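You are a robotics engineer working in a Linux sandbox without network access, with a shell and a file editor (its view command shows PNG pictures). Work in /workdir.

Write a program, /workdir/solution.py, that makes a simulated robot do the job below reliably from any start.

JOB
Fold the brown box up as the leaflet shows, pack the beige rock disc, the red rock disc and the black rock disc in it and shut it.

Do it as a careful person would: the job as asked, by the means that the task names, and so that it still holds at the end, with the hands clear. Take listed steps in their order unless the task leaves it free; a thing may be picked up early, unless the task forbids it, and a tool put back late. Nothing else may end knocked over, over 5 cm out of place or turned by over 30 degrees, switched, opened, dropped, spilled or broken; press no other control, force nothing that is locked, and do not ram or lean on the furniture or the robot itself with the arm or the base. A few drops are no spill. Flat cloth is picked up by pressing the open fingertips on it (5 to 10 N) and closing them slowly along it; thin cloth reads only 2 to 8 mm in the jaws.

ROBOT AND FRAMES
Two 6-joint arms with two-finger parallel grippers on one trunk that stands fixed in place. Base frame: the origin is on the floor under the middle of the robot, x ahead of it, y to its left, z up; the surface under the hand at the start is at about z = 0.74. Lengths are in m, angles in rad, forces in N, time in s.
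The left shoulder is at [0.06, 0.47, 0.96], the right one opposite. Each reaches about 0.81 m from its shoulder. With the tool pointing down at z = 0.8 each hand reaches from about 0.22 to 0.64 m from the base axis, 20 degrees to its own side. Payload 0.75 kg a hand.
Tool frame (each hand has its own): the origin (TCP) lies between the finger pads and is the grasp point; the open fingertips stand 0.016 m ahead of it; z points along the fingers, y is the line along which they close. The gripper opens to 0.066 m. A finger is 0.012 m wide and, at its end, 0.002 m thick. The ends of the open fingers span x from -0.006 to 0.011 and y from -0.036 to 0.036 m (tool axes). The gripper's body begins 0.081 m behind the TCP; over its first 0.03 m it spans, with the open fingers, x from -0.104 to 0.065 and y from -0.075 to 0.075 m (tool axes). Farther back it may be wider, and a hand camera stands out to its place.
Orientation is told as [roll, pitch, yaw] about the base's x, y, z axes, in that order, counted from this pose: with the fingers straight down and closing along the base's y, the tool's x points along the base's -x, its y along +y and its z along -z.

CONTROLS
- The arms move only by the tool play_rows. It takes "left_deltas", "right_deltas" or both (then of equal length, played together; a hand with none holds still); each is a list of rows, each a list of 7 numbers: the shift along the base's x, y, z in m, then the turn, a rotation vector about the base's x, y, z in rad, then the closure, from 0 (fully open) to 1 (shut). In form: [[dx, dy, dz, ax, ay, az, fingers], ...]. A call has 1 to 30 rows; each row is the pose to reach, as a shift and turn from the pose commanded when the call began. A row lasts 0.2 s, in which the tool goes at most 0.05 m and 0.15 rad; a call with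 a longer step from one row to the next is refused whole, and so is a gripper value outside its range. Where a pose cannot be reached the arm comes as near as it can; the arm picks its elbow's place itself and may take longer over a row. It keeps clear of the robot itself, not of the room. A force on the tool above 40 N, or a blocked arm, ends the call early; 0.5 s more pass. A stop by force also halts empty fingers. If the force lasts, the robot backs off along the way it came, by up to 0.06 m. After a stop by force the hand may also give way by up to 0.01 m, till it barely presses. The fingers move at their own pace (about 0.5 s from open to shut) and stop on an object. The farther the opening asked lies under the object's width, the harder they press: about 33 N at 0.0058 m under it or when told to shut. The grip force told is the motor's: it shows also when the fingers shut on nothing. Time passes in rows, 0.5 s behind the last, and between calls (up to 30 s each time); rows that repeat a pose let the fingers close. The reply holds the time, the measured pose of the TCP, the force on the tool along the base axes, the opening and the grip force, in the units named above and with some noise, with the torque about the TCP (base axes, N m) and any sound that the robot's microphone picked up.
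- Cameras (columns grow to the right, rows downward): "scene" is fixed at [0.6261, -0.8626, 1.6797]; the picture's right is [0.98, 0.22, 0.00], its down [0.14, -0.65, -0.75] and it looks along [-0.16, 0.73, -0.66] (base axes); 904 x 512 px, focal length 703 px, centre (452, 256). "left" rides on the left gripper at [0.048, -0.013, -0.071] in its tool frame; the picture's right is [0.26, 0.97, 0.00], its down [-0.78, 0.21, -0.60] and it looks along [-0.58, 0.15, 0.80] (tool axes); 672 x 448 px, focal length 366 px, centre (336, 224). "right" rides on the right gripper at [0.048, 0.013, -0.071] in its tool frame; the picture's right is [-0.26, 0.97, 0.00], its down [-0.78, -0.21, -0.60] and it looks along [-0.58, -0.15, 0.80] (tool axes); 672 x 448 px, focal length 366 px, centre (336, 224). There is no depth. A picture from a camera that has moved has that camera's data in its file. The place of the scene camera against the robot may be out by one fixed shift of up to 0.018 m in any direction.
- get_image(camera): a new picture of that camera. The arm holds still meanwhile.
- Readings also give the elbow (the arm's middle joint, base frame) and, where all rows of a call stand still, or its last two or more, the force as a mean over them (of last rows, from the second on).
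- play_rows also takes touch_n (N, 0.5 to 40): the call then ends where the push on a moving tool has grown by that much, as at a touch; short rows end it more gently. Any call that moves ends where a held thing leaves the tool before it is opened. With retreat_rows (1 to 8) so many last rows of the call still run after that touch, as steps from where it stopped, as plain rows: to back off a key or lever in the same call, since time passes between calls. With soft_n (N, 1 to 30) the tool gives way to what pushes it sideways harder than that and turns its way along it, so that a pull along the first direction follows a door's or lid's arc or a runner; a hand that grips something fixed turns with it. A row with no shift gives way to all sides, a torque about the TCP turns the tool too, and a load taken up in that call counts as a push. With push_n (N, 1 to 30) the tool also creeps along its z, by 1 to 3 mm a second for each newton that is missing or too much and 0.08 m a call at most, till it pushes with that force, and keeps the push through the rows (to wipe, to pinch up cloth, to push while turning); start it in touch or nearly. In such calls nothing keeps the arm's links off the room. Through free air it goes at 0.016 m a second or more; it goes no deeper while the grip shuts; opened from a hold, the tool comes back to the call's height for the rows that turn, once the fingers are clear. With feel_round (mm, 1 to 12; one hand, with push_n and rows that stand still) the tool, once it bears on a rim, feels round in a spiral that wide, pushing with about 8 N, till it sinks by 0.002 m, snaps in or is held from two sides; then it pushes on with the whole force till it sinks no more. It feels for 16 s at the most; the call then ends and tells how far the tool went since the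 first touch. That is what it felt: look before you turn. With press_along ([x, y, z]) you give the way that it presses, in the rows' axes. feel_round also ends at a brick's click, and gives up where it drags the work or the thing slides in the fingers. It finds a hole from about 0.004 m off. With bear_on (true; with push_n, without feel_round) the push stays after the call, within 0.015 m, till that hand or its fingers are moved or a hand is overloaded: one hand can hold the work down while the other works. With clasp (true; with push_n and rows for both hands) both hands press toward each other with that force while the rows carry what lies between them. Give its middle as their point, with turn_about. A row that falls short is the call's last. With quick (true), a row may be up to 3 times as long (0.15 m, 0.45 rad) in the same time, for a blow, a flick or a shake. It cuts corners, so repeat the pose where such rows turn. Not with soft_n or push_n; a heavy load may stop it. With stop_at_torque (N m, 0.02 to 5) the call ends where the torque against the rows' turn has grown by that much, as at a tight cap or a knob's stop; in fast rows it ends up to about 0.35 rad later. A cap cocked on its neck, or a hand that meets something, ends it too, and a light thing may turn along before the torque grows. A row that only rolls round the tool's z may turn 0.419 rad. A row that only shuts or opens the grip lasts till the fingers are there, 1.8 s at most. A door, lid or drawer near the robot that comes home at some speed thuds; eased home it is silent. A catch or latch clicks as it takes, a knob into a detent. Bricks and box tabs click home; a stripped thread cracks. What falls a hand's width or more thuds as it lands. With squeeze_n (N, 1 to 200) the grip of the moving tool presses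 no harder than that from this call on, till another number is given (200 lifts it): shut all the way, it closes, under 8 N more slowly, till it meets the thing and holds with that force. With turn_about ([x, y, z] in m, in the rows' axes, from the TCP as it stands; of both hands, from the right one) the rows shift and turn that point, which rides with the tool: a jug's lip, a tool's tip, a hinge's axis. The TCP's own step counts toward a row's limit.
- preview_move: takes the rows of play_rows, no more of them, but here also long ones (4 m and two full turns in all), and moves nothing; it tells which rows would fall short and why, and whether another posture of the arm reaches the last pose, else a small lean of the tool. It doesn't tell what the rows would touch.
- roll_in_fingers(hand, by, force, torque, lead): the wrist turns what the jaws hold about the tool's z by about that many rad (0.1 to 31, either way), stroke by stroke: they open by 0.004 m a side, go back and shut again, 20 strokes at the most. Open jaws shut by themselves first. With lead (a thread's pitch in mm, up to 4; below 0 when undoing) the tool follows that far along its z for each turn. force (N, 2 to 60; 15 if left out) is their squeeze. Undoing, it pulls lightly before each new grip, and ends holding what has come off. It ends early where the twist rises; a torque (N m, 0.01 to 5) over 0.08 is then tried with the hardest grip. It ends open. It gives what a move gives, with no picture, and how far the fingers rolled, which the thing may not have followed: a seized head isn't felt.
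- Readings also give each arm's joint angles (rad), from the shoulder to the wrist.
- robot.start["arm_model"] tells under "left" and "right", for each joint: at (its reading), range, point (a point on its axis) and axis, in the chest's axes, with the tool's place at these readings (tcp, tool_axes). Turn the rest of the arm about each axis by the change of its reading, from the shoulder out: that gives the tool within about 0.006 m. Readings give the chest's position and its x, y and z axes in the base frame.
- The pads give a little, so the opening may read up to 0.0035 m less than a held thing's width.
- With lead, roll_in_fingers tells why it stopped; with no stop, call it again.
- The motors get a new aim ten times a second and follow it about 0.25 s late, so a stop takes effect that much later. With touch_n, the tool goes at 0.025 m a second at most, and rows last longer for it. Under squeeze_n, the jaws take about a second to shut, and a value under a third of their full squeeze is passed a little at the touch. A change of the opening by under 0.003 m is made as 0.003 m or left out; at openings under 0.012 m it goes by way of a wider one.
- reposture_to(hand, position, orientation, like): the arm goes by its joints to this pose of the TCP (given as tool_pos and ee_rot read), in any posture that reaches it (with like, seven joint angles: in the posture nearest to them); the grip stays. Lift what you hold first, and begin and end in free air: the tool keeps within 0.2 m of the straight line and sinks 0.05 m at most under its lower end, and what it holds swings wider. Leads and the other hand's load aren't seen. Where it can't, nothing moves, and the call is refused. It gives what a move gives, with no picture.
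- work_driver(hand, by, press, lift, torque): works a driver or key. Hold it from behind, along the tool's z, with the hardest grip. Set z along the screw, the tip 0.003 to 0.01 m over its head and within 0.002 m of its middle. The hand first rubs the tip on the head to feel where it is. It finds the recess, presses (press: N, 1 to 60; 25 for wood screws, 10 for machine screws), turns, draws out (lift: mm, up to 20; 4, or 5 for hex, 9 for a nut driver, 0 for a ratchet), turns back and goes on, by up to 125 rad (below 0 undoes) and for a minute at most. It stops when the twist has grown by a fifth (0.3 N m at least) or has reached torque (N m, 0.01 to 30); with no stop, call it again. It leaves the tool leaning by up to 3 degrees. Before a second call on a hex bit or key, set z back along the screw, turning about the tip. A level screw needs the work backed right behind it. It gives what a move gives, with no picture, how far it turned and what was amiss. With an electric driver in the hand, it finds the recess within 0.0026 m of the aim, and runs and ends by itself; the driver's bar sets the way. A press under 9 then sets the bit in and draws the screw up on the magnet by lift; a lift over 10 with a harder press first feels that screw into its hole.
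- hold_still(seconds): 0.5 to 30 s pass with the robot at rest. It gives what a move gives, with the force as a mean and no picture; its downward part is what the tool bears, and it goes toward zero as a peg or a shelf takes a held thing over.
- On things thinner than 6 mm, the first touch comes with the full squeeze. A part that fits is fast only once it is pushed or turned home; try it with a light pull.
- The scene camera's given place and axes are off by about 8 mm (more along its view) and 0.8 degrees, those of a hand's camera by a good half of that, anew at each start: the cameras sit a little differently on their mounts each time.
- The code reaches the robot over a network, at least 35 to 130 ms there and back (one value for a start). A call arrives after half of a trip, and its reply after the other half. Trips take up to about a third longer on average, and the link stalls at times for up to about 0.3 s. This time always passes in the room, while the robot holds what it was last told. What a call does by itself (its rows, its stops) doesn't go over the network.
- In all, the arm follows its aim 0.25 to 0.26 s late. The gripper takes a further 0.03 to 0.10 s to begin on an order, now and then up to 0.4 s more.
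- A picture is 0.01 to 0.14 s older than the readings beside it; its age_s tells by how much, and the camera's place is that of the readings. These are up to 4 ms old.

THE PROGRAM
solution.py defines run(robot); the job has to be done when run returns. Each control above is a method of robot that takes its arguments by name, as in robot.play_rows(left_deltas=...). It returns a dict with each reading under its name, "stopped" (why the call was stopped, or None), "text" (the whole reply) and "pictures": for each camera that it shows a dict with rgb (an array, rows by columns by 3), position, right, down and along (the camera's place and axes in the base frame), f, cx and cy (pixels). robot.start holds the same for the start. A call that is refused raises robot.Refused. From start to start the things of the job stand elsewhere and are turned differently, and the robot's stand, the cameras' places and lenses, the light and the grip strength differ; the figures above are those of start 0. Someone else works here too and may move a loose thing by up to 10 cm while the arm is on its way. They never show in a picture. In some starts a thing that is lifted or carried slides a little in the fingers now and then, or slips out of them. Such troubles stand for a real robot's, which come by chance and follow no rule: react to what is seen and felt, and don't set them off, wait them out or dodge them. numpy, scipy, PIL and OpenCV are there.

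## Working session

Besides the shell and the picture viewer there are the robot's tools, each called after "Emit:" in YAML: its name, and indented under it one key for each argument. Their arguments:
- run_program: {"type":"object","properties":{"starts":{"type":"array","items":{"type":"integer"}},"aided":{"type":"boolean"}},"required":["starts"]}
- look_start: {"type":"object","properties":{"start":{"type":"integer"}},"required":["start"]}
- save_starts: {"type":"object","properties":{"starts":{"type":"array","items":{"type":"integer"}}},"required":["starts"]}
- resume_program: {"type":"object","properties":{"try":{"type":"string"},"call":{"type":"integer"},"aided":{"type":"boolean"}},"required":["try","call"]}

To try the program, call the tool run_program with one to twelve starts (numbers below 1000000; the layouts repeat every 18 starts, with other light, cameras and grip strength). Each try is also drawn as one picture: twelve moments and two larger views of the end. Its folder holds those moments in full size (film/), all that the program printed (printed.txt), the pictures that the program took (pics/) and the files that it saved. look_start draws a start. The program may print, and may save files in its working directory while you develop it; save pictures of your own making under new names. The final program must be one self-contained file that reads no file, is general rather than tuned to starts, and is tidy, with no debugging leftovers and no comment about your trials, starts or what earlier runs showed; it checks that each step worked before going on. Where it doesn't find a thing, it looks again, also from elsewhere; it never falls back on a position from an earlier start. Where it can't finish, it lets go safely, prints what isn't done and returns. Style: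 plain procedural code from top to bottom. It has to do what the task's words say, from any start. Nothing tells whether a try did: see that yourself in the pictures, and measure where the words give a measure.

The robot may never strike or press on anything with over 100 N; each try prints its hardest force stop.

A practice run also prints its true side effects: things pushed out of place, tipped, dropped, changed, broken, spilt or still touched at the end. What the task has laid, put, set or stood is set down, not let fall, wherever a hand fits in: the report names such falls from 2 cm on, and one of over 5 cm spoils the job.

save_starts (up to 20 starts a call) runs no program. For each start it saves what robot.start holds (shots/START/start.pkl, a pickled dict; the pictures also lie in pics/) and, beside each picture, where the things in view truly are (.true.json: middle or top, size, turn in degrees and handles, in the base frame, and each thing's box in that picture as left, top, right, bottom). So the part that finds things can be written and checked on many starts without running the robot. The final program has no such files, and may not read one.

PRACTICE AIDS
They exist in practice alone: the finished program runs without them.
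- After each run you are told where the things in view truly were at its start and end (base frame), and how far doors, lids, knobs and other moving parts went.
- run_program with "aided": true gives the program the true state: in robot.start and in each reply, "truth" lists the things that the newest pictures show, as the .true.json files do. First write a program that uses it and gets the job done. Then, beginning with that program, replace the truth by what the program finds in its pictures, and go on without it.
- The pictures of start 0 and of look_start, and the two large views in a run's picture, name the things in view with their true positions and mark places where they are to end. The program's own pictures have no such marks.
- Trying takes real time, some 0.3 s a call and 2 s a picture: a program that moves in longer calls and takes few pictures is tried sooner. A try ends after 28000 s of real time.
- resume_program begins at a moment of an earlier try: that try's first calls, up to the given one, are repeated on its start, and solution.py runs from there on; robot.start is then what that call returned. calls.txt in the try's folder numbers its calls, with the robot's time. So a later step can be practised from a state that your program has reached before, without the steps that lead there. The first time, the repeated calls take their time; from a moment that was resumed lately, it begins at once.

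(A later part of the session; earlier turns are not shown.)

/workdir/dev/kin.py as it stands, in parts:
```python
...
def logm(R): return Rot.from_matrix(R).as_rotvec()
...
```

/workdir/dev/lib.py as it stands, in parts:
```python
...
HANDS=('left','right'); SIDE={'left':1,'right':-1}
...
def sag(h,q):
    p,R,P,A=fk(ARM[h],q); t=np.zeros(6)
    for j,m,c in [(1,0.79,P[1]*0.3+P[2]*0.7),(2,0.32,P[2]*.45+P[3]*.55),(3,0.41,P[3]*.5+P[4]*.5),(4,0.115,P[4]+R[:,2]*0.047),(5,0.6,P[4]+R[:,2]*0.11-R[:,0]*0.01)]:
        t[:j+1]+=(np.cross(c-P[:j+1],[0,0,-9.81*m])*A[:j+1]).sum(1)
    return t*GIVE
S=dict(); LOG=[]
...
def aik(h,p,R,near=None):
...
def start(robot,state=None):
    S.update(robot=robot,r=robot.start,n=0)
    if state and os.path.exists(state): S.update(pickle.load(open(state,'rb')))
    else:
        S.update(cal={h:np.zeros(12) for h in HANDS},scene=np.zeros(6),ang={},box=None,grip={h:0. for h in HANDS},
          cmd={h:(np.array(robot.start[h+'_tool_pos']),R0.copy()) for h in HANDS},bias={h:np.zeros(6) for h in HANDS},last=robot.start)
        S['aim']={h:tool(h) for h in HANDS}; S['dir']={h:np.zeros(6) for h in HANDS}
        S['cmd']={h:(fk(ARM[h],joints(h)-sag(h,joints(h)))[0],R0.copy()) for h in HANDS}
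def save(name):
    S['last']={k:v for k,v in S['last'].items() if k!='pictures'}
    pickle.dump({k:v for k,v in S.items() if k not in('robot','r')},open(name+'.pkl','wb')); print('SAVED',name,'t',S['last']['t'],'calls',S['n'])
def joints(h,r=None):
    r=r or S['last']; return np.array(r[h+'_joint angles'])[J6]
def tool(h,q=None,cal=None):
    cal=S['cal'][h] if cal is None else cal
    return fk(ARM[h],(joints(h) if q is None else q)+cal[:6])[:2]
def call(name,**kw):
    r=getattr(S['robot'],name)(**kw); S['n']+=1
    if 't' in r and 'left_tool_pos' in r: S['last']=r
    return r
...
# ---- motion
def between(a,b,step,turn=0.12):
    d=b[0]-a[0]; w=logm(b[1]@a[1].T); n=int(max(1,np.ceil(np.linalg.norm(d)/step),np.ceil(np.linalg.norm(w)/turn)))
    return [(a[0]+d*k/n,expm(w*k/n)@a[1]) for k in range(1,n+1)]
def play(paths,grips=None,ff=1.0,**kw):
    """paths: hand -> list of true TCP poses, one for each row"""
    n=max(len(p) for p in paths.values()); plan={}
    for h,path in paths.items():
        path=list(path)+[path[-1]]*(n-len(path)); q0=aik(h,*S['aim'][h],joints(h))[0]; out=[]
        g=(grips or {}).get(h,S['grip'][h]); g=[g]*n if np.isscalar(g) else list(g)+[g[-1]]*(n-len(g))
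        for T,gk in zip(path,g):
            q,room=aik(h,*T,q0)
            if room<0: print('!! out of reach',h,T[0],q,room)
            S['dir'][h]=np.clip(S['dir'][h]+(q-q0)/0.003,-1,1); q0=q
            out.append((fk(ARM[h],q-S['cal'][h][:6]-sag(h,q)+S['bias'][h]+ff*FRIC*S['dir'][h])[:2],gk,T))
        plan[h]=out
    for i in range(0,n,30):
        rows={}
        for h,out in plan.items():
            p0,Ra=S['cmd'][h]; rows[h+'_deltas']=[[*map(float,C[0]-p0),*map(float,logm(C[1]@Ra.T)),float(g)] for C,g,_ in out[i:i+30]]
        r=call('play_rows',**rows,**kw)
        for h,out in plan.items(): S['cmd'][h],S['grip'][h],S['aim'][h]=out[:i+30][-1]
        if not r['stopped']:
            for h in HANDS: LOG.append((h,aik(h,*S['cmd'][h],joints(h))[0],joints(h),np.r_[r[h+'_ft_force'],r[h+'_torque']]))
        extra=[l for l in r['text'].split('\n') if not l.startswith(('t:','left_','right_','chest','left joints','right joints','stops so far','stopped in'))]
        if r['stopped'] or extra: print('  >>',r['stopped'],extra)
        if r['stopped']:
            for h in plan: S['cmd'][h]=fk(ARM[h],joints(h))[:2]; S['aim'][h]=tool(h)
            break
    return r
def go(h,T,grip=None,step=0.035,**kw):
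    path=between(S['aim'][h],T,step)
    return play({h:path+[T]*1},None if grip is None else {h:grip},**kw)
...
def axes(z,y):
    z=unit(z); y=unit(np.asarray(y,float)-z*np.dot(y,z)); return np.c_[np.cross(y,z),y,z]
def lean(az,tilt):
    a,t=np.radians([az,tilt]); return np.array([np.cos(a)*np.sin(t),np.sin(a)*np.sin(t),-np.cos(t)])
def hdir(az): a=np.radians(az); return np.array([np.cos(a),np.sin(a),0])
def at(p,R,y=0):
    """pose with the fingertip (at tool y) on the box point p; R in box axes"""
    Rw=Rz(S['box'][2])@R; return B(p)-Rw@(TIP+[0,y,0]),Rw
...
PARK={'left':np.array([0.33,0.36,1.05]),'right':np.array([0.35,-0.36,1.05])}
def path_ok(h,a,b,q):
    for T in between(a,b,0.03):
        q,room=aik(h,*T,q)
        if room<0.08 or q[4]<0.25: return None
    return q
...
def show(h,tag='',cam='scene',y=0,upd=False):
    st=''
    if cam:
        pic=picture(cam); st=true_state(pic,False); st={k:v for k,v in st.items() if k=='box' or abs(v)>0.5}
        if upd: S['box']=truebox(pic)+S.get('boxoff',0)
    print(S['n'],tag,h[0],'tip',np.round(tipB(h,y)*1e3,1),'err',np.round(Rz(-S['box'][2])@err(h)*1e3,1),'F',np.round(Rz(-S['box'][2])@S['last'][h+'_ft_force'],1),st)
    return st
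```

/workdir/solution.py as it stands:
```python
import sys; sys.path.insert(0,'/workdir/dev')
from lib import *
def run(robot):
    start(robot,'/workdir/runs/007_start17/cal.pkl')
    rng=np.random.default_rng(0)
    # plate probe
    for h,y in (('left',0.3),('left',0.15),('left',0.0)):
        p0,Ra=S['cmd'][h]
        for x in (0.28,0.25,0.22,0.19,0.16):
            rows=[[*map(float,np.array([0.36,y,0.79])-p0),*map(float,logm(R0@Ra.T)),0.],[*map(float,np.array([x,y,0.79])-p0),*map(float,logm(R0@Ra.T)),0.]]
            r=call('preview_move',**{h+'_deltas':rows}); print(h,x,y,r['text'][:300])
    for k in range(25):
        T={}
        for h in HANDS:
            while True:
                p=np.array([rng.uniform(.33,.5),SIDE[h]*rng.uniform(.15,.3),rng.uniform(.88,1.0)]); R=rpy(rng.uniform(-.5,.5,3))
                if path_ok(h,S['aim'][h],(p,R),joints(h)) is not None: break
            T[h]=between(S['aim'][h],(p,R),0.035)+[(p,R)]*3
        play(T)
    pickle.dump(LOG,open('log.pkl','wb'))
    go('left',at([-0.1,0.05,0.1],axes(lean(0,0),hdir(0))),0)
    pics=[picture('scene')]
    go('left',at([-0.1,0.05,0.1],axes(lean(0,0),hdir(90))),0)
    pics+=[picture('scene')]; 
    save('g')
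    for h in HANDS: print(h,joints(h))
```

Emit:
resume_program:
  try: "runs/007_start17"
  call: 28
  aided: true

```text
start 17: the program crashed; ended at 101 s after 39 calls; force stops 0; side effects: none; picture: runs/015_start17/film.png
truly, at the start (base frame, m): brown box middle [0.323, 0.096, 0.741], turned -53.0 degrees; rock disc middle [0.495, -0.156, 0.753], turned -60.0 degrees; brown box inside top [0.325, 0.097, 0.743], turned -53.0 degrees; rock disc middle [0.552, -0.099, 0.753], turned -45.0 degrees; rock disc middle [0.608, -0.043, 0.753], turned -30.0 degrees; brown box back wall middle [0.39, 0.147, 0.741], turned to -0.0 degrees (shut 90.0, open 0.0); brown box front wall middle [0.257, 0.046, 0.741], turned to -0.0 degrees (shut 90.0, open 0.0); brown box right side middle [0.395, 0.002, 0.741], turned to 0.0 degrees (shut 90.0, open 0.0); brown box wall top middle [0.237, 0.031, 0.741], turned to -0.0 degrees (shut 90.0, open 0.0); brown box right front ear middle [0.327, -0.049, 0.741], turned to -0.0 degrees (shut 90.0, open 0.0); brown box right back ear middle [0.461, 0.053, 0.741], turned to 0.0 degrees (shut 90.0, open 0.0); brown box left side middle [0.252, 0.19, 0.741], turned to 0.0 degrees (shut 90.0, open 0.0); brown box inner wall middle [0.218, 0.016, 0.741], turned to 0.0 degrees (shut 90.0, open 0.0); brown box lid middle [0.452, 0.194, 0.741], turned to -0.0 degrees (shut 90.0, open 0.0); brown box left back ear middle [0.318, 0.24, 0.741], turned to 0.0 degrees (shut 90.0, open 0.0); brown box left front ear middle [0.184, 0.138, 0.741], turned to -0.0 degrees (shut 90.0, open 0.0)
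truly, at the end (base frame, m): brown box middle [0.323, 0.096, 0.741], turned -53.0 degrees; rock disc middle [0.495, -0.156, 0.753], turned -60.0 degrees; brown box inside top [0.325, 0.097, 0.743], turned -53.0 degrees; rock disc middle [0.552, -0.099, 0.753], turned -45.0 degrees; rock disc middle [0.608, -0.043, 0.753], turned -30.0 degrees; disc tray middle [0.552, -0.099, 0.744], turned -45.0 degrees; brown box right front ear middle [0.327, -0.049, 0.741], turned to -0.0 degrees (shut 90.0, open 0.0); brown box lid flap middle [0.51, 0.239, 0.741], turned to 0.0 degrees (shut 90.0, open 0.0); brown box lid middle [0.452, 0.194, 0.741], turned to -0.0 degrees (shut 90.0, open 0.0); brown box right side middle [0.395, 0.002, 0.741], turned to 0.0 degrees (shut 90.0, open 0.0); brown box right lid wing middle [0.519, 0.11, 0.741], turned to 0.0 degrees (shut 90.0, open 0.0); brown box left lid wing middle [0.389, 0.281, 0.741], turned to 0.0 degrees (shut 90.0, open 0.0); brown box back wall middle [0.39, 0.147, 0.741], turned to -0.0 degrees (shut 90.0, open 0.0); brown box right back ear middle [0.461, 0.053, 0.741], turned to 0.0 degrees (shut 90.0, open 0.0); brown box left back ear middle [0.318, 0.24, 0.741], turned to 0.0 degrees (shut 90.0, open 0.0); disc box leaflet middle [0.712, 0.37, 0.873], turned -35.0 degrees
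truly, parts that move: brown box back wall turns from 90 (shut) to 0 (open) degrees: -0 at the start, -0 to -0 on the way, -0 at the end; brown box front wall turns from 90 (shut) to 0 (open) degrees: -0 at the start, -0 to -0 on the way, -0 at the end; brown box right side turns from 90 (shut) to 0 (open) degrees: 0 at the start, 0 to 0 on the way, 0 at the end; brown box wall top turns from 90 (shut) to 0 (open) degrees: -0 at the start, -0 to -0 on the way, -0 at the end; brown box right front ear turns from 90 (shut) to 0 (open) degrees: -0 at the start, -0 to -0 on the way, -0 at the end; brown box right back ear turns from 90 (shut) to 0 (open) degrees: 0 at the start, 0 to 0 on the way, 0 at the end; brown box left side turns from 90 (shut) to 0 (open) degrees: 0 at the start, 0 to 0 on the way, 0 at the end; brown box inner wall turns from 90 (shut) to 0 (open) degrees: 0 at the start, 0 to 0 on the way, 0 at the end
left 0.28 0.3 every row is in reach
left 0.25 0.3 every row is in reach
left 0.22 0.3 every row is in reach
left 0.19 0.3 left hand would fall short: row 2 (row 2: the arm would meet the robot's body; short by 0.015 m and 0.0 rad; no clear posture reaches the last pose from here)
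left 0.16 0.3 left hand would fall short: row 2 (row 2: the arm would meet the robot's body; short by 0.045 m and 0.0 rad; no clear posture reaches the last pose from here)
left 0.28 0.15 every row is in reach
left 0.25 0.15 every row is in reach
left 0.22 0.15 every row is in reach
left 0.19 0.15 left hand would fall short: row 2 (row 2: the arm would meet the robot's body; short by 0.016 m and 0.0 rad; no clear posture reaches the last pose from here)
left 0.16 0.15 left hand would fall short: row 2 (row 2: the arm would meet the robot's body; short by 0.046 m and 0.0 rad; no clear posture reaches the last pose from here)
left 0.28 0.0 every row is in reach
left 0.25 0.0 every row is in reach
left 0.22 0.0 every row is in reach
left 0.19 0.0 left hand would fall short: row 2 (row 2: the arm would meet the robot's body; short by 0.013 m and 0.0 rad; no clear posture reaches the last pose from here)
left 0.16 0.0 left hand would fall short: row 2 (row 2: the arm would meet the robot's body; short by 0.043 m and 0.0 rad; no clear posture reaches the last pose from here)
Traceback (most recent call last):
  File "solution.py", line 19, in run
    play(T)
    ~~~~^^^
  File "/workdir/dev/lib.py", line 81, in play
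    r=call('play_rows',**rows,**kw)
  File "/workdir/dev/lib.py", line 47, in call
    r=getattr(S['robot'],name)(**kw); S['n']+=1
Refused: row 1 steps farther than a row can; nothing moved
```

```bash
cd /workdir; python3 - <<'E'
s=open('dev/lib.py').read()
s=s.replace("def between(a,b,step,turn=0.12):","def between(a,b,step,turn=0.09):")
open('dev/lib.py','w').write(s)
s=open('solution.py').read()
a=s.index("    for h,y in"); b=s.index("    for k in range(25)")
s=s[:a]+"""    h='left'; p0,Ra=S['cmd'][h]
    for y,z in [(0.15,zz) for zz in (0.66,0.70,0.74,0.78,0.82,0.86,0.9,0.94)]+[(yy,0.79) for yy in (-0.05,0.22,0.36,0.42)]:
        rows=[[*map(float,np.array([0.36,y,z])-p0),*map(float,logm(R0@Ra.T)),0.],[*map(float,np.array([0.1,y,z])-p0),*map(float,logm(R0@Ra.T)),0.]]
        r=call('preview_move',**{h+'_deltas':rows}); print(h,y,z,r['text'][28:130])
"""+s[b:].replace('0.035','0.025')
open('solution.py','w').write(s)
E
```

```text
(no output)
```

Emit:
resume_program:
  try: "runs/007_start17"
  call: 28
  aided: true

```text
start 17: the program ran to its end; ended at 129 s after 41 calls; force stops 0; side effects: none; picture: runs/016_start17/film.png
truly, at the start (base frame, m): brown box middle [0.323, 0.096, 0.741], turned -53.0 degrees; rock disc middle [0.495, -0.156, 0.753], turned -60.0 degrees; brown box inside top [0.325, 0.097, 0.743], turned -53.0 degrees; rock disc middle [0.552, -0.099, 0.753], turned -45.0 degrees; rock disc middle [0.608, -0.043, 0.753], turned -30.0 degrees; brown box back wall middle [0.39, 0.147, 0.741], turned to -0.0 degrees (shut 90.0, open 0.0); brown box front wall middle [0.257, 0.046, 0.741], turned to -0.0 degrees (shut 90.0, open 0.0); brown box right side middle [0.395, 0.002, 0.741], turned to 0.0 degrees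 (shut 90.0, open 0.0); brown box wall top middle [0.237, 0.031, 0.741], turned to -0.0 degrees (shut 90.0, open 0.0); brown box right front ear middle [0.327, -0.049, 0.741], turned to -0.0 degrees (shut 90.0, open 0.0); brown box right back ear middle [0.461, 0.053, 0.741], turned to 0.0 degrees (shut 90.0, open 0.0); brown box left side middle [0.252, 0.19, 0.741], turned to 0.0 degrees (shut 90.0, open 0.0); brown box inner wall middle [0.218, 0.016, 0.741], turned to 0.0 degrees (shut 90.0, open 0.0); brown box lid middle [0.452, 0.194, 0.741], turned to -0.0 degrees (shut 90.0, open 0.0); brown box left back ear middle [0.318, 0.24, 0.741], turned to 0.0 degrees (shut 90.0, open 0.0); brown box left front ear middle [0.184, 0.138, 0.741], turned to -0.0 degrees (shut 90.0, open 0.0)
truly, at the end (base frame, m): brown box middle [0.323, 0.096, 0.741], turned -53.0 degrees; rock disc middle [0.495, -0.156, 0.753], turned -60.0 degrees; rock disc middle [0.552, -0.099, 0.753], turned -45.0 degrees; rock disc middle [0.608, -0.043, 0.753], turned -30.0 degrees; brown box left back ear middle [0.318, 0.24, 0.741], turned to 0.0 degrees (shut 90.0, open 0.0); brown box left side middle [0.252, 0.19, 0.741], turned to 0.0 degrees (shut 90.0, open 0.0); brown box back wall middle [0.39, 0.147, 0.741], turned to -0.0 degrees (shut 90.0, open 0.0); brown box left lid wing middle [0.389, 0.281, 0.741], turned to 0.0 degrees (shut 90.0, open 0.0); brown box left front ear middle [0.184, 0.138, 0.741], turned to -0.0 degrees (shut 90.0, open 0.0); brown box lid middle [0.452, 0.194, 0.741], turned to -0.0 degrees (shut 90.0, open 0.0); brown box front wall middle [0.257, 0.046, 0.741], turned to -0.0 degrees (shut 90.0, open 0.0); brown box wall top middle [0.237, 0.031,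 0.741], turned to -0.0 degrees (shut 90.0, open 0.0); brown box lid flap middle [0.51, 0.239, 0.741], turned to 0.0 degrees (shut 90.0, open 0.0); brown box inner wall middle [0.218, 0.016, 0.741], turned to 0.0 degrees (shut 90.0, open 0.0); brown box right back ear middle [0.461, 0.053, 0.741], turned to 0.0 degrees (shut 90.0, open 0.0); brown box right side middle [0.395, 0.002, 0.741], turned to 0.0 degrees (shut 90.0, open 0.0)
truly, parts that move: brown box back wall turns from 90 (shut) to 0 (open) degrees: -0 at the start, -0 to -0 on the way, -0 at the end; brown box front wall turns from 90 (shut) to 0 (open) degrees: -0 at the start, -0 to -0 on the way, -0 at the end; brown box right side turns from 90 (shut) to 0 (open) degrees: 0 at the start, 0 to 0 on the way, 0 at the end; brown box wall top turns from 90 (shut) to 0 (open) degrees: -0 at the start, -0 to -0 on the way, -0 at the end; brown box right front ear turns from 90 (shut) to 0 (open) degrees: -0 at the start, -0 to -0 on the way, -0 at the end; brown box right back ear turns from 90 (shut) to 0 (open) degrees: 0 at the start, 0 to 0 on the way, 0 at the end; brown box left side turns from 90 (shut) to 0 (open) degrees: 0 at the start, 0 to 0 on the way, 0 at the end; brown box inner wall turns from 90 (shut) to 0 (open) degrees: 0 at the start, 0 to 0 on the way, 0 at the end
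left 0.15 0.66 row 2 (row 2: the arm would meet the robot's body; short by 0.106 m and 0.0 rad; no clear posture reac
left 0.15 0.7 row 2 (row 2: the arm would meet the robot's body; short by 0.143 m and 0.0 rad; no clear posture reac
left 0.15 0.74 row 2 (row 2: the arm would meet the robot's body; short by 0.144 m and 0.0 rad; no clear posture reac
left 0.15 0.78 row 2 (row 2: the arm would meet the robot's body; short by 0.105 m and 0.0 rad; no clear posture reac
left 0.15 0.82 row 2 (row 2: the arm would meet the robot's body; short by 0.094 m and 0.0 rad; no clear posture reac
left 0.15 0.86 
left 0.15 0.9 
left 0.15 0.94 
left -0.05 0.79 row 2 (row 2: the arm would meet the robot's body; short by 0.102 m and 0.0 rad; no clear posture reac
left 0.22 0.79 row 2 (row 2: the arm would meet the robot's body; short by 0.106 m and 0.0 rad; no clear posture reac
left 0.36 0.79 row 2 (row 2: the arm would meet the robot's body; short by 0.105 m and 0.0 rad; no clear posture reac
left 0.42 0.79 row 2 (row 2: the arm would meet the robot's body; short by 0.124 m and 0.0 rad; no clear posture reac
SAVED g t 128.7 calls 69
left [ 0.824  0.216  2.018  0.01   0.894 -0.127]
right [ 0.639  0.789  0.778 -0.192  1.995  0.723]
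```

```bash
cd /workdir; cat > dev/t7.py <<'E'
import sys; sys.path.insert(0,'/workdir/dev')
from lib import *
L=pickle.load(open('runs/016_start17/log.pkl','rb'))
for hh in HANDS:
    D=[];T=[];G=[]
    for h,qc,q,w in L:
        if h!=hh: continue
        p,R,P,A=fk(ARM[h],q); D.append(qc-q); T.append(jac(p,P,A).T@w); G.append(sag(h,q))
    D,T,G=map(np.array,(D,T,G))
    for j in range(6):
        A=np.c_[D[:,j],G[:,j],np.ones(len(D))]; x=np.linalg.lstsq(A,T[:,j],rcond=None)[0]
        print(hh,j,x,'res',np.std(A@x-T[:,j]).round(3),'std',T[:,j].std().round(3),'dq std',(D[:,j]+G[:,j]).std().round(4),'mean',(D[:,j]+G[:,j]).mean().round(4))
    if hh=='right': print(np.c_[(D+G)*1e3,T].round(2))
E
python3 dev/t7.py; ls runs/016_start17/pics | tail -4; python3 -c "
from PIL import Image
import glob
fs=sorted(glob.glob('runs/016_start17/pics/*scene.png'))
a=Image.open(fs[-2]).resize((1808,1024));a.save('v/a.png')"
```

```text
left 0 [-0.1132  0.      0.1435] res 0.384 std 0.384 dq std 0.0036 mean 0.0014
left 1 [-10.1758  62.9999  -1.3181] res 0.501 std 0.533 dq std 0.0127 mean 0.0059
left 2 [-122.8709 -742.9579    2.4031] res 1.02 std 1.525 dq std 0.0095 mean -0.0104
left 3 [-6.8459 -4.8068 -0.0734] res 0.111 std 0.114 dq std 0.0038 mean -0.0022
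left 4 [  13.9897 -501.9196   -0.1781] res 0.973 std 1.08 dq std 0.0055 mean 0.0135
left 5 [-1.9812 -6.0718  0.01  ] res 0.021 std 0.025 dq std 0.0059 mean 0.0058
right 0 [-3.159   0.      0.0415] res 0.331 std 0.331 dq std 0.0023 mean 0.0006
right 1 [-9.4903 10.5874 -0.0304] res 0.581 std 0.589 dq std 0.0148 mean 0.0052
right 2 [ -93.995  -355.2716    1.0051] res 0.982 std 1.479 dq std 0.0118 mean -0.0095
right 3 [-13.6683  22.6499  -0.0049] res 0.116 std 0.146 dq std 0.0036 mean 0.0004
right 4 [  44.4982 -284.173    -0.3967] res 0.866 std 1.016 dq std 0.0066 mean 0.0128
right 5 [-0.6772 -4.2101  0.007 ] res 0.033 std 0.034 dq std 0.0043 mean 0.006
[[  1.57   8.56 -13.16   0.36   6.99  11.47   0.2    0.3    1.33  -0.32   0.89  -0.05]
 [  2.22  20.76 -17.5   -3.87  18.72   1.46  -0.51   0.55   1.87   0.18   1.01   0.03]
 [ -0.4  -17.22  -1.09   4.21   9.03   6.09   0.06   1.37   0.41   0.03  -0.58   0.02]
 [ -2.4   11.78   6.94   4.17   6.72   3.55  -0.06  -0.73  -0.74  -0.02  -0.15   0.01]
 [  3.81  17.54  -5.2   -4.99   8.19   2.69   0.34  -1.27  -1.1    0.14  -0.18   0.06]
 [ -0.55  -6.96 -19.21  -3.08  19.64   1.47   0.5    0.86   0.24   0.22  -0.44  -0.03]
 [  0.77 -17.05   1.59  -2.75   5.25  14.02  -0.22   0.19  -1.7    0.12  -0.94  -0.06]
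 [  2.02  -5.73 -18.81  -1.83  17.1   12.7   -0.21   1.21   0.96  -0.15  -0.11   0.01]
 [  4.12  13.72 -11.94  -0.96  11.21   7.31   0.14   0.25   1.51   0.26   0.71  -0.02]
 [  2.28 -11.92  -2.89  -2.24   9.46   1.1    0.02  -0.51  -1.88  -0.19  -0.92   0.03]
 [ -1.33  22.17 -28.44   0.83  25.17   3.54  -0.24   0.71   2.18  -0.04   1.46  -0.  ]
 [  0.55  -8.47   0.37  -2.71   5.77   9.24  -0.11   0.5   -1.26   0.    -0.78   0.05]
 [  2.51   6.79 -21.72  -3.41  22.98   4.05   0.04   0.5    0.91   0.28   0.24   0.06]
 [ -1.52  14.94 -13.77   4.25  12.25   9.44   0.79   0.04   1.52  -0.04   1.29   0.03]
 [  3.69  -9.08  -1.6   -2.35  12.46   6.7    0.19   0.53  -0.89   0.03  -0.67   0.01]
 [  0.46  22.61 -23.57   5.82  21.34  10.44  -0.31   0.55   1.97  -0.01   1.7    0.02]
 [  4.73 -16.54   9.71   4.32   6.71   2.84   0.41   0.41  -1.55  -0.04  -0.83   0.01]
 [ -2.88  10.3   -5.88   1.41  11.6    0.12  -0.37   0.57   2.01  -0.05   1.26   0.01]
 [ -0.07  -8.84  -7.27   4.1   19.43   8.74  -0.04   0.25  -1.62  -0.02  -1.38   0.04]
 [  0.92  33.14 -39.66   9.75  25.71  15.21   0.12   0.78   1.99  -0.11   1.39   0.01]
 [ -4.8  -13.65   8.62   2.75   7.35   2.63   0.52  -0.04  -2.17  -0.05  -1.77   0.01]
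 [ -1.23  11.76  -8.42  -0.61  12.7    5.61   0.49   0.1    1.54  -0.15   1.09  -0.01]
 [  0.04  15.75 -15.13  -0.89  14.69   1.98  -0.46   0.51   1.87   0.22   1.37  -0.01]
 [  1.09  14.19   3.42  -0.77   1.17   4.82   0.01  -0.75  -0.16  -0.08   0.33  -0.06]
 [ -0.37  20.62 -11.75  -2.43   9.36   2.7   -0.33   0.54   1.81   0.11   1.46  -0.05]]
088_scene.json
088_scene.png
090_scene.json
090_scene.png
```

View /workdir/v/a.png

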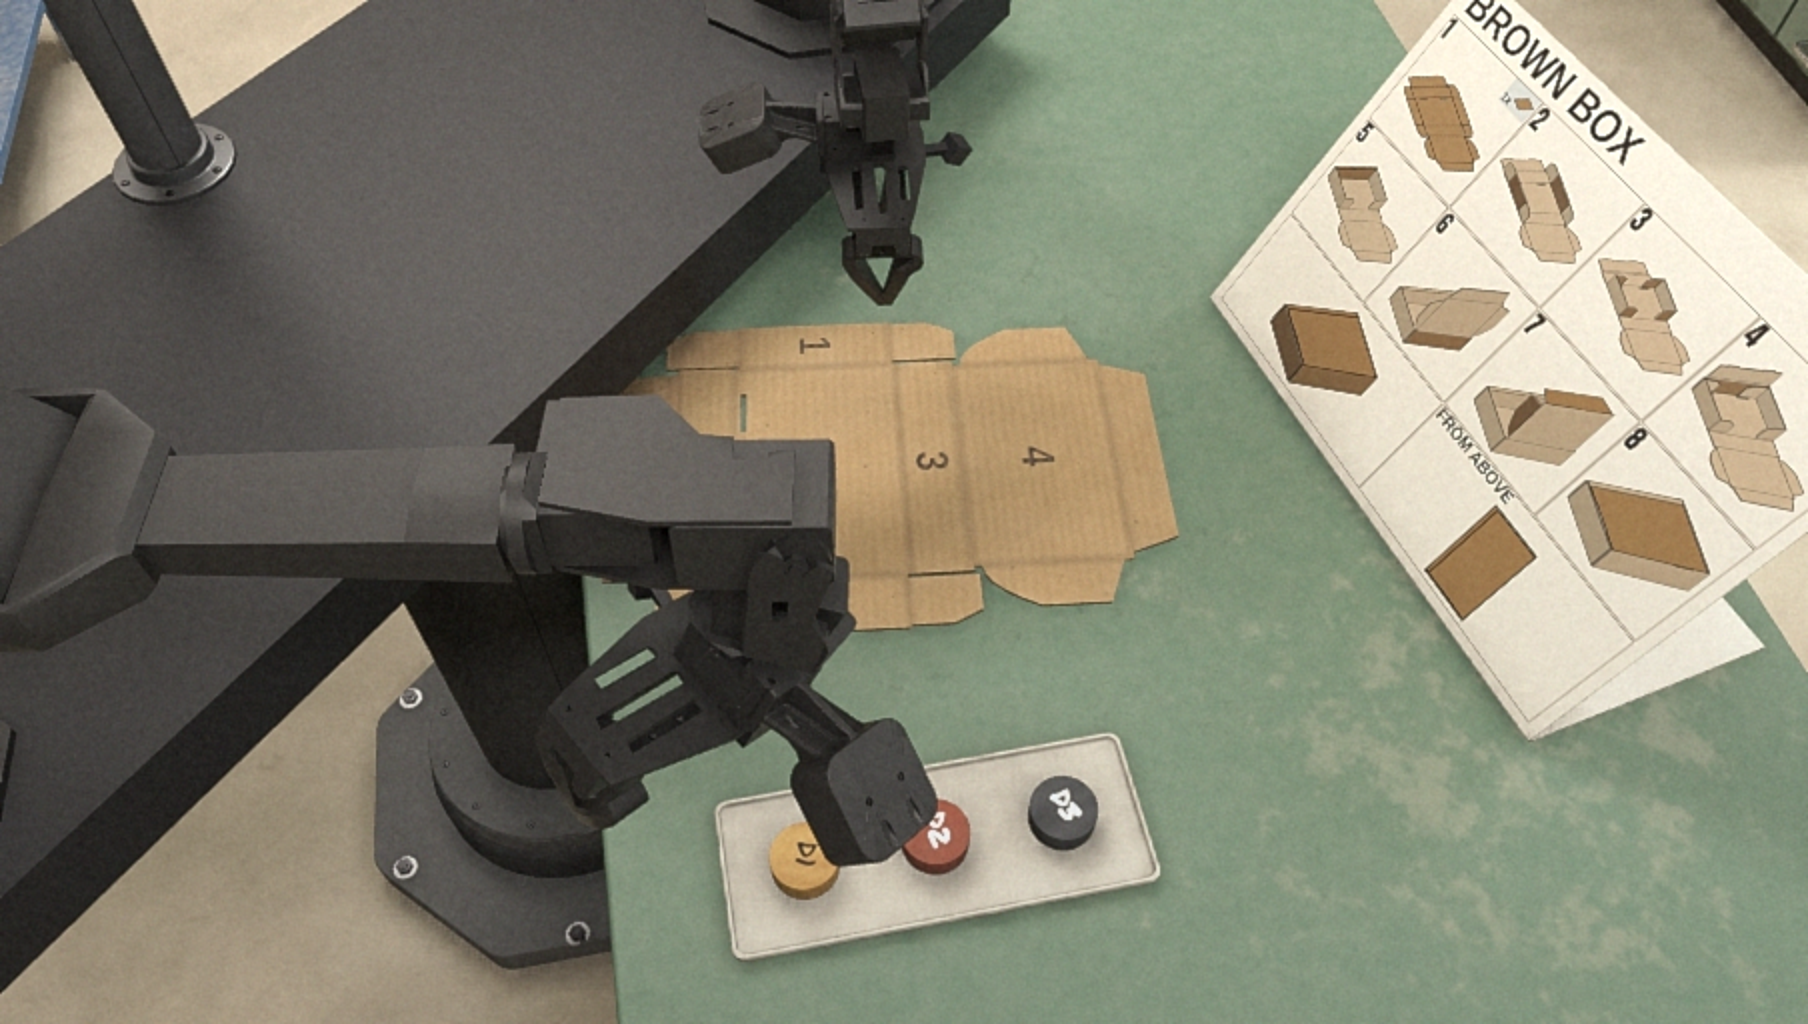

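```bash
cd /workdir; python3 - <<'E'
s=open('dev/lib.py').read()
s=s.replace("np.r_[r[h+'_ft_force'],r[h+'_torque']]))","np.r_[r[h+'_ft_force'],r[h+'_torque']],S['dir'][h].copy(),S.get('tag',''),np.array(r[h+'_tool_pos'])))")
open('dev/lib.py','w').write(s)
E
cat > solution.py <<'E'
import sys; sys.path.insert(0,'/workdir/dev')
from lib import *
def run(robot):
    start(robot,'/workdir/runs/007_start17/cal.pkl')
    rng=np.random.default_rng(0)
    for h in HANDS:
        r=call('reposture_to',hand=h,position=list(PARK[h]),orientation=[0,0,0]); print(r['text'][:200])
        S['cmd'][h]=(PARK[h].copy(),R0.copy()); S['aim'][h]=tool(h); S['bias'][h]=np.zeros(6)
    S['tag']='free'
    for k in range(40):
        T={}
        for h in HANDS:
            while True:
                p=np.array([rng.uniform(.28,.52),SIDE[h]*rng.uniform(.12,.3),rng.uniform(.84,.95)]); R=rpy(rng.uniform(-.6,.6,3)*[1,1,2])
                if path_ok(h,S['aim'][h],(p,R),joints(h)) is not None: break
            T[h]=between(S['aim'][h],(p,R),0.025)+[(p,R)]*3
        play(T)
    play({h:between(S['aim'][h],(PARK[h],R0),0.025) for h in HANDS})
    for h,pt,ors in (('left',[-0.2,0.15,0],((0,0,0),(90,25,0),(270,25,90))),('right',[0.17,0.0,0],((180,10,180),(90,25,180)))):
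        for az,t,ya in ors:
            R=axes(lean(az,t),hdir(ya)); pt=np.array(pt,float)
            if h=='left': R=axes(lean(az,t),hdir(ya+150))
            print(h,aik(h,*at(pt,R)))
            S['tag']='free'
            go(h,at(pt+[0,0,.08],R),1,step=0.025); go(h,at(pt+[0,0,.01],R),step=0.02)
            S['tag']='press'
            for d in ([0,0,-4],[0,0,-9],[0,0,-14],[0,0,-18],[12,0,-16],[-12,0,-16],[0,0,-16],[0,8,-16],[0,-8,-16],[0,0,-16],[0,0,-9],[0,0,-4],[0,0,0]):
                go(h,at(pt+np.array(d)*1e-3,R),step=0.005); show(h,str(d),cam=None)
            S['tag']='free'
            go(h,at(pt+[0,0,.08],R),step=0.025)
        go(h,(PARK[h],R0),step=0.025)
    pickle.dump(LOG,open('log.pkl','wb'))
E
```

```text
(no output)
```

Emit:
resume_program:
  try: "runs/007_start17"
  call: 28

```text
start 17: the program ran to its end; ended at 341 s after 125 calls; force stops 28, the hardest at 61 N; side effects: none; picture: runs/017_start17/film.png
truly, at the start (base frame, m): brown box middle [0.323, 0.096, 0.741], turned -53.0 degrees; rock disc middle [0.495, -0.156, 0.753], turned -60.0 degrees; brown box inside top [0.325, 0.097, 0.743], turned -53.0 degrees; rock disc middle [0.552, -0.099, 0.753], turned -45.0 degrees; rock disc middle [0.608, -0.043, 0.753], turned -30.0 degrees; brown box back wall middle [0.39, 0.147, 0.741], turned to -0.0 degrees (shut 90.0, open 0.0); brown box front wall middle [0.257, 0.046, 0.741], turned to -0.0 degrees (shut 90.0, open 0.0); brown box right side middle [0.395, 0.002, 0.741], turned to 0.0 degrees (shut 90.0, open 0.0); brown box wall top middle [0.237, 0.031, 0.741], turned to -0.0 degrees (shut 90.0, open 0.0); brown box right front ear middle [0.327, -0.049, 0.741], turned to -0.0 degrees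 (shut 90.0, open 0.0); brown box right back ear middle [0.461, 0.053, 0.741], turned to 0.0 degrees (shut 90.0, open 0.0); brown box left side middle [0.252, 0.19, 0.741], turned to 0.0 degrees (shut 90.0, open 0.0); brown box inner wall middle [0.218, 0.016, 0.741], turned to 0.0 degrees (shut 90.0, open 0.0); brown box lid middle [0.452, 0.194, 0.741], turned to -0.0 degrees (shut 90.0, open 0.0); brown box left back ear middle [0.318, 0.24, 0.741], turned to 0.0 degrees (shut 90.0, open 0.0); brown box left front ear middle [0.184, 0.138, 0.741], turned to -0.0 degrees (shut 90.0, open 0.0)
truly, at the end (base frame, m): brown box middle [0.323, 0.096, 0.741], turned -53.0 degrees; rock disc middle [0.495, -0.156, 0.753], turned -60.0 degrees; brown box inside top [0.325, 0.097, 0.743], turned -53.0 degrees; rock disc middle [0.552, -0.099, 0.753], turned -45.0 degrees; rock disc middle [0.608, -0.043, 0.753], turned -30.0 degrees; brown box left lid wing middle [0.389, 0.281, 0.741], turned to 0.0 degrees (shut 90.0, open 0.0); brown box left back ear middle [0.318, 0.24, 0.741], turned to 0.0 degrees (shut 90.0, open 0.0); brown box left side middle [0.252, 0.19, 0.741], turned to 0.0 degrees (shut 90.0, open 0.0); brown box lid middle [0.452, 0.194, 0.741], turned to -0.0 degrees (shut 90.0, open 0.0); brown box lid flap middle [0.51, 0.239, 0.741], turned to 0.0 degrees (shut 90.0, open 0.0); brown box back wall middle [0.39, 0.147, 0.741], turned to -0.0 degrees (shut 90.0, open 0.0); brown box left front ear middle [0.184, 0.138, 0.741], turned to -0.0 degrees (shut 90.0, open 0.0); disc box leaflet middle [0.713, 0.37, 0.873], turned -35.0 degrees; brown box right lid wing middle [0.519, 0.11, 0.741], turned to 0.0 degrees (shut 90.0, open 0.0); brown box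 right front ear middle [0.327, -0.049, 0.741], turned to -0.0 degrees (shut 90.0, open 0.0); brown box front wall middle [0.257, 0.046, 0.741], turned to -0.0 degrees (shut 90.0, open 0.0)
truly, parts that move: brown box back wall turns from 90 (shut) to 0 (open) degrees: -0 at the start, -0 to -0 on the way, -0 at the end; brown box front wall turns from 90 (shut) to 0 (open) degrees: -0 at the start, -0 to -0 on the way, -0 at the end; brown box right side turns from 90 (shut) to 0 (open) degrees: 0 at the start, 0 to 0 on the way, 0 at the end; brown box wall top turns from 90 (shut) to 0 (open) degrees: -0 at the start, -0 to -0 on the way, -0 at the end; brown box right front ear turns from 90 (shut) to 0 (open) degrees: -0 at the start, -0 to -0 on the way, -0 at the end; brown box right back ear turns from 90 (shut) to 0 (open) degrees: 0 at the start, 0 to 0 on the way, 0 at the end; brown box left side turns from 90 (shut) to 0 (open) degrees: 0 at the start, 0 to 0 on the way, 0 at the end; brown box inner wall turns from 90 (shut) to 0 (open) degrees: 0 at the start, 0 to 0 on the way, 0 at the end
8, 0.1889, 1.154 , 0.0755]), np.float64(0.20965310447906793))
123 [0, 0, -4] r tip [169.7   0.4  -0.3] err [-0.4  0.5  3.7] F [ 3.2 -9.1 12.1] 
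124 [0, 0, -9] r tip [170.    1.1   0.1] err [0.  1.3 9.1] F [  4.6 -15.4  19.7] 
125 [0, 0, -14] r tip [169.6   1.    0.5] err [-0.4  1.2 14.4] F [  7.  -25.5  25.2] 
  >> stopped in row 2 (right hand): the force on the tool passed its limit at 40 N (the readings are from after the stop); the commanded pose is now the measured one []
126 [0, 0, -18] r tip [167.5   1.6   0.9] err [0. 0. 0.] F [-0.7  3.2 -0.6] 
127 [12, 0, -16] r tip [172.9   4.2   1.3] err [-8.9  3.8 17.3] F [-1.5  0.2 13.4] 
128 [-12, 0, -16] r tip [169.2   7.8   0.3] err [11.3  7.4 16.3] F [  3.5 -12.1   6. ] 
129 [0, 0, -16] r tip [169.5   7.7   1.2] err [-0.4  7.2 17.3] F [-3.2 11.8 -0.9] 
130 [0, 8, -16] r tip [169.6  12.3   0.2] err [-0.3  4.  16.2] F [  2.6 -13.6   7.9] 
131 [0, -8, -16] r tip [172.5   1.4   0.4] err [ 2.6  8.9 16.5] F [-2.8 12.5 -1.8] 
132 [0, 0, -16] r tip [171.9   5.4   1.1] err [ 1.9  5.1 17.2] F [  2.1 -12.4   7.3] 
133 [0, 0, -9] r tip [172.4   5.5   1.8] err [ 2.4  5.2 10.9] F [-1.4 10.6 -3.8] 
134 [0, 0, -4] r tip [172.1   7.1   6.8] err [ 2.1  6.7 10.8] F [-1.3  8.7 -3.2] 
135 [0, 0, 0] r tip [171.2   4.7   8.9] err [1.2 4.4 9. ] F [-1.2  6.1 -3.8] 
right (array([ 0.9083,  0.7768,  1.5032, -0.2489,  0.45  ,  0.4582]), np.float64(0.44486210617358724))
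139 [0, 0, -4] r tip [171.1   2.8   8.2] err [ 1.1  2.6 12.2] F [ 1.1 -4.3  2.3] 
140 [0, 0, -9] r tip [170.5   4.8   4.2] err [ 0.5  4.5 13.2] F [ 2.1 -4.9  2.2] 
141 [0, 0, -14] r tip [170.9   4.9   1.9] err [ 0.9  4.6 15.8] F [ 2.4 -9.   6.8] 
142 [0, 0, -18] r tip [171.2   5.9   2.7] err [ 1.2  5.6 20.6] F [  4.3 -17.4  17. ] 
143 [12, 0, -16] r tip [174.8   8.8   2.6] err [-7.   8.3 18.5] F [-3.2  5.2 -0.4] 
144 [-12, 0, -16] r tip [177.4   9.7   2.3] err [19.3  9.3 18.2] F [  8.1 -17.5  15. ] 
145 [0, 0, -16] r tip [177.2  10.    3.3] err [ 7.2  9.5 19.1] F [0.2 4.6 2.2] 
146 [0, 8, -16] r tip [174.2  13.4   2. ] err [ 4.3  5.1 17.9] F [  3.6 -17.   14.3] 
147 [0, -8, -16] r tip [173.4   1.5   2.2] err [ 3.4  8.9 18. ] F [-0.4  7.5 -0.7] 
148 [0, 0, -16] r tip [172.9   3.9   2.3] err [ 2.9  3.6 18.2] F [  3.3 -16.9  13.4] 
149 [0, 0, -9] r tip [170.4   4.8   3.1] err [ 0.4  4.5 12. ] F [-1.   3.  -4.6] 
150 [0, 0, -4] r tip [170.3   4.9   6.4] err [ 0.3  4.6 10.4] F [-0.6  4.3 -4.6] 
151 [0, 0, 0] r tip [170.    5.7  12.1] err [ 0.1  5.4 12. ] F [-2.1  5.9 -4. ]
```

```bash
cd /workdir; head -40 runs/017_start17/printed.txt | cut -c1-140 | grep -v '>>'; cat > dev/t7.py <<'E'
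import sys; sys.path.insert(0,'/workdir/dev')
from lib import *
L=pickle.load(open('runs/017_start17/log.pkl','rb'))
n=[i for i,l in enumerate(L) if l[5]=='press'][0]
print(n,len(L), np.abs([fk(ARM[l[0]],l[2])[0]-l[6] for l in L]).max(0))
for hh in HANDS:
    D=[];T=[];G=[];Dir=[];Q=[]
    for h,qc,q,w,d,tag,tp in L[:80]:
        if h!=hh: continue
        p,R,P,A=fk(ARM[h],q); D.append(qc-q); T.append(jac(p,P,A).T@w); G.append(sag(h,q)); Dir.append(d)
    D,T,G,Dir=map(np.array,(D,T,G,Dir))
    for j in range(6):
        A=np.c_[G[:,j],Dir[:,j],np.ones(len(D))]; x=np.linalg.lstsq(A,D[:,j],rcond=None)[0]
        y=np.linalg.lstsq(A,T[:,j],rcond=None)[0]
        print(hh,j,'dq',x,'res',np.std(A@x-D[:,j]).round(4),'| tau',y,np.std(A@y-T[:,j]).round(3))
for l in L[n:]:
    h,qc,q,w,d,tag,tp=l
    p,R,P,A=fk(ARM[h],q)
    if tag=='press' and tp[2]<0.8 and h=='right': print(h,((qc-q+sag(h,q))*1e3).round(1),(jac(p,P,A).T@w).round(2),w.round(2))
E
python3 dev/t7.py | head -24
```

```text
t: 37.5
left_tool_pos: [0.3303, 0.3609, 1.0491]
left_ee_rot: [-0.002, -0.004, 0.003]
left_ft_force: [0.6, 0.2, 1.1]
left_torque: [0.01, -0.08, 0.0]
left_grip_width: 0.066
left_finger_force: 0.0
left_j
t: 38.3
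left_tool_pos: [0.3302, 0.3609, 1.0489]
left_ee_rot: [-0.002, -0.002, 0.003]
left_ft_force: [1.2, 0.4, 2.2]
left_torque: [0.0, -0.08, 0.0]
left_grip_width: 0.066
left_finger_force: 0.1
left_jo
left (array([ 0.4337,  0.3363,  2.3379, -0.    ,  0.4674,  0.5621]), np.float64(0.7681242137510194))
74 [0, 0, -4] l tip [-201.9  148.7    0.2] err [-1.9 -1.2  4.2] F [-7.8 -4.  28.9] 
75 [0, 0, -9] l tip [-201.8  148.5    0.2] err [0. 0. 0.] F [ 0.6 -0.4  5.3] 
76 [0, 0, -14] l tip [-201.8  148.7    0.3] err [0. 0. 0.] F [-0.3 -1.2  7.4] 
77 [0, 0, -18] l tip [-201.7  148.3    0.2] err [0. 0. 0.] F [-0.1 -1.6  6.8] 
78 [12, 0, -16] l tip [-201.9  148.9    0. ] err [0. 0. 0.] F [-0.1 -1.   7.1] 
79 [-12, 0, -16] l tip [-202.3  148.6    0.4] err [0. 0. 0.] F [-4.  -0.8  1.2] 
80 [0, 0, -16] l tip [-201.9  149.     0.4] err [0. 0. 0.] F [-0.2  0.4  5.8] 
81 [0, 8, -16] l tip [-198.2  152.7    0.1] err [0. 0. 0.] F [ 0.1 -0.3  5.9] 
82 [0, -8, -16] l tip [-198.5  152.6    0.3] err [0. 0. 0.] F [1.6 0.4 5.8] 
83 [0, 0, -16] l tip [-198.4  152.7    0.2] err [0. 0. 0.] F [-0.6 -1.2  5. ] 
84 [0, 0, -9] l tip [-198.  153.   -0.] err [1.8 2.9 9. ] F [-13.7  -4.6  29.2] 
85 [0, 0, -4] l tip [-194.9  153.2    1.5] err [4.8 3.  5.5] F [-1.4 -0.7 -3.4] 
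86 [0, 0, 0] l tip [-194.2  152.2    5.6] err [5.5 2.1 5.6] F [-1.1 -0.2 -4.4] 
left (array([ 0.749 ,  0.36  ,  2.445 , -1.0627,  0.497 ,  1.9079]), np.float64(0.6610401157160957))
86 190 [0.0008 0.0008 0.0007]
left 0 dq [0.     0.0024 0.0003] res 0.0019 | tau [ 0.     -0.0255 -0.0638] 0.432
left 1 dq [-0.7218  0.0129 -0.0019] res 0.0042 | tau [16.6462 -0.085  -0.1435] 0.381
left 2 dq [-1.8779  0.0067  0.0025] res 0.006 | tau [-126.6419   -1.4296    0.7679] 0.498
left 3 dq [-1.0136  0.0017  0.0007] res 0.003 | tau [24.0943 -0.0028 -0.061 ] 0.129
left 4 dq [-1.664   0.0044  0.0002] res 0.0039 | tau [-197.4766    0.49      0.0352] 0.861
left 5 dq [-0.3524  0.0041  0.0011] res 0.0039 | tau [-7.8338 -0.003   0.0043] 0.028
right 0 dq [0.     0.0028 0.0001] res 0.0025 | tau [ 0.     -0.1114 -0.0457] 0.433
right 1 dq [-1.1235  0.0132  0.0046] res 0.0034 | tau [34.0514 -0.0818 -0.4185] 0.409
right 2 dq [-2.48    0.0065  0.007 ] res 0.0059 | tau [-285.5623   -1.5798    1.6815] 0.434
right 3 dq [-0.8138  0.004   0.001 ] res 0.0043 | tau [10.3834 -0.0411  0.0059] 0.135
right 4 dq [ 0.057   0.0045 -0.0001] res 0.0039 | tau [-197.3775    0.487    -0.1034] 0.934
right 5 dq [-0.1423  0.0028  0.0018] res 0.0049 | tau [ 3.3351  0.0016 -0.001 ] 0.022
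right [  0.4   9.6  25.9   8.4 -29.5  -6.7] [-0.7  -4.75 -0.28 -0.19  1.99  0.01] [-5.3  -8.1  12.1  -0.12  0.05  0.  ]
right [  2.4  16.   29.8   6.1 -42.7  -7.4] [-0.72 -7.67 -0.36 -0.15  3.32  0.04] [ -9.5  -13.    19.7   -0.18   0.08  -0.02]
right [  2.4  25.6  26.5   4.8 -52.6  -7.1] [-0.86 -8.72  1.24 -0.18  5.31  0.03] [-16.   -21.    25.2   -0.1    0.08  -0.02]
right [-13.7  43.2   6.3  -6.8  -8.4  -4.3] [ 0.79 -7.32 -3.54  0.55  0.24  0.05] [-0.7   1.3  13.4  -0.28  0.33  0.  ]
right [23.5 40.9 -2.9  1.5 -6.5  6.9] [-0.47 -0.77  2.25 -0.18  2.5  -0.02] [ -7.5  -10.1    6.    -0.02   0.08   0.03]
right [-1.6 16.4  6.5  3.5  1.1 -0.8] [ 0.42 -1.85 -3.4   0.24 -2.24 -0.01] [ 7.4   9.7  -0.9  -0.13  0.1   0.02]
right [ -1.7  37.6   3.2   0.7 -15.9  -0.1] [ 0.13 -1.61  1.99  0.09  2.78  0.03] [ -9.2  -10.3    7.9   -0.01   0.11  -0.02]
right [ 7.4  9.6 18.3  4.4 -6.2 -1.1] [ 0.1  -1.53 -3.5   0.17 -2.41  0.01] [ 8.2   9.8  -1.8  -0.08  0.07  0.  ]
right [  3.8  41.4  -0.5   2.4 -11.6   0.8] [ 0.34 -1.33  2.1   0.02  2.69 -0.03] [-8.6  -9.2   7.3  -0.18  0.14  0.05]
right [ 3.8  0.9  8.7  3.6 -4.6  3.6] [-0.49  0.11 -2.11 -0.1  -1.96  0.02] [ 7.6   7.5  -3.8  -0.12  0.08 -0.01]
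right [3.8 3.5 4.9 1.3 9.7 7.3] [-0.28 -0.03 -1.9  -0.09 -1.81 -0.02] [ 6.1   6.3  -3.2   0.03 -0.1   0.01]
```

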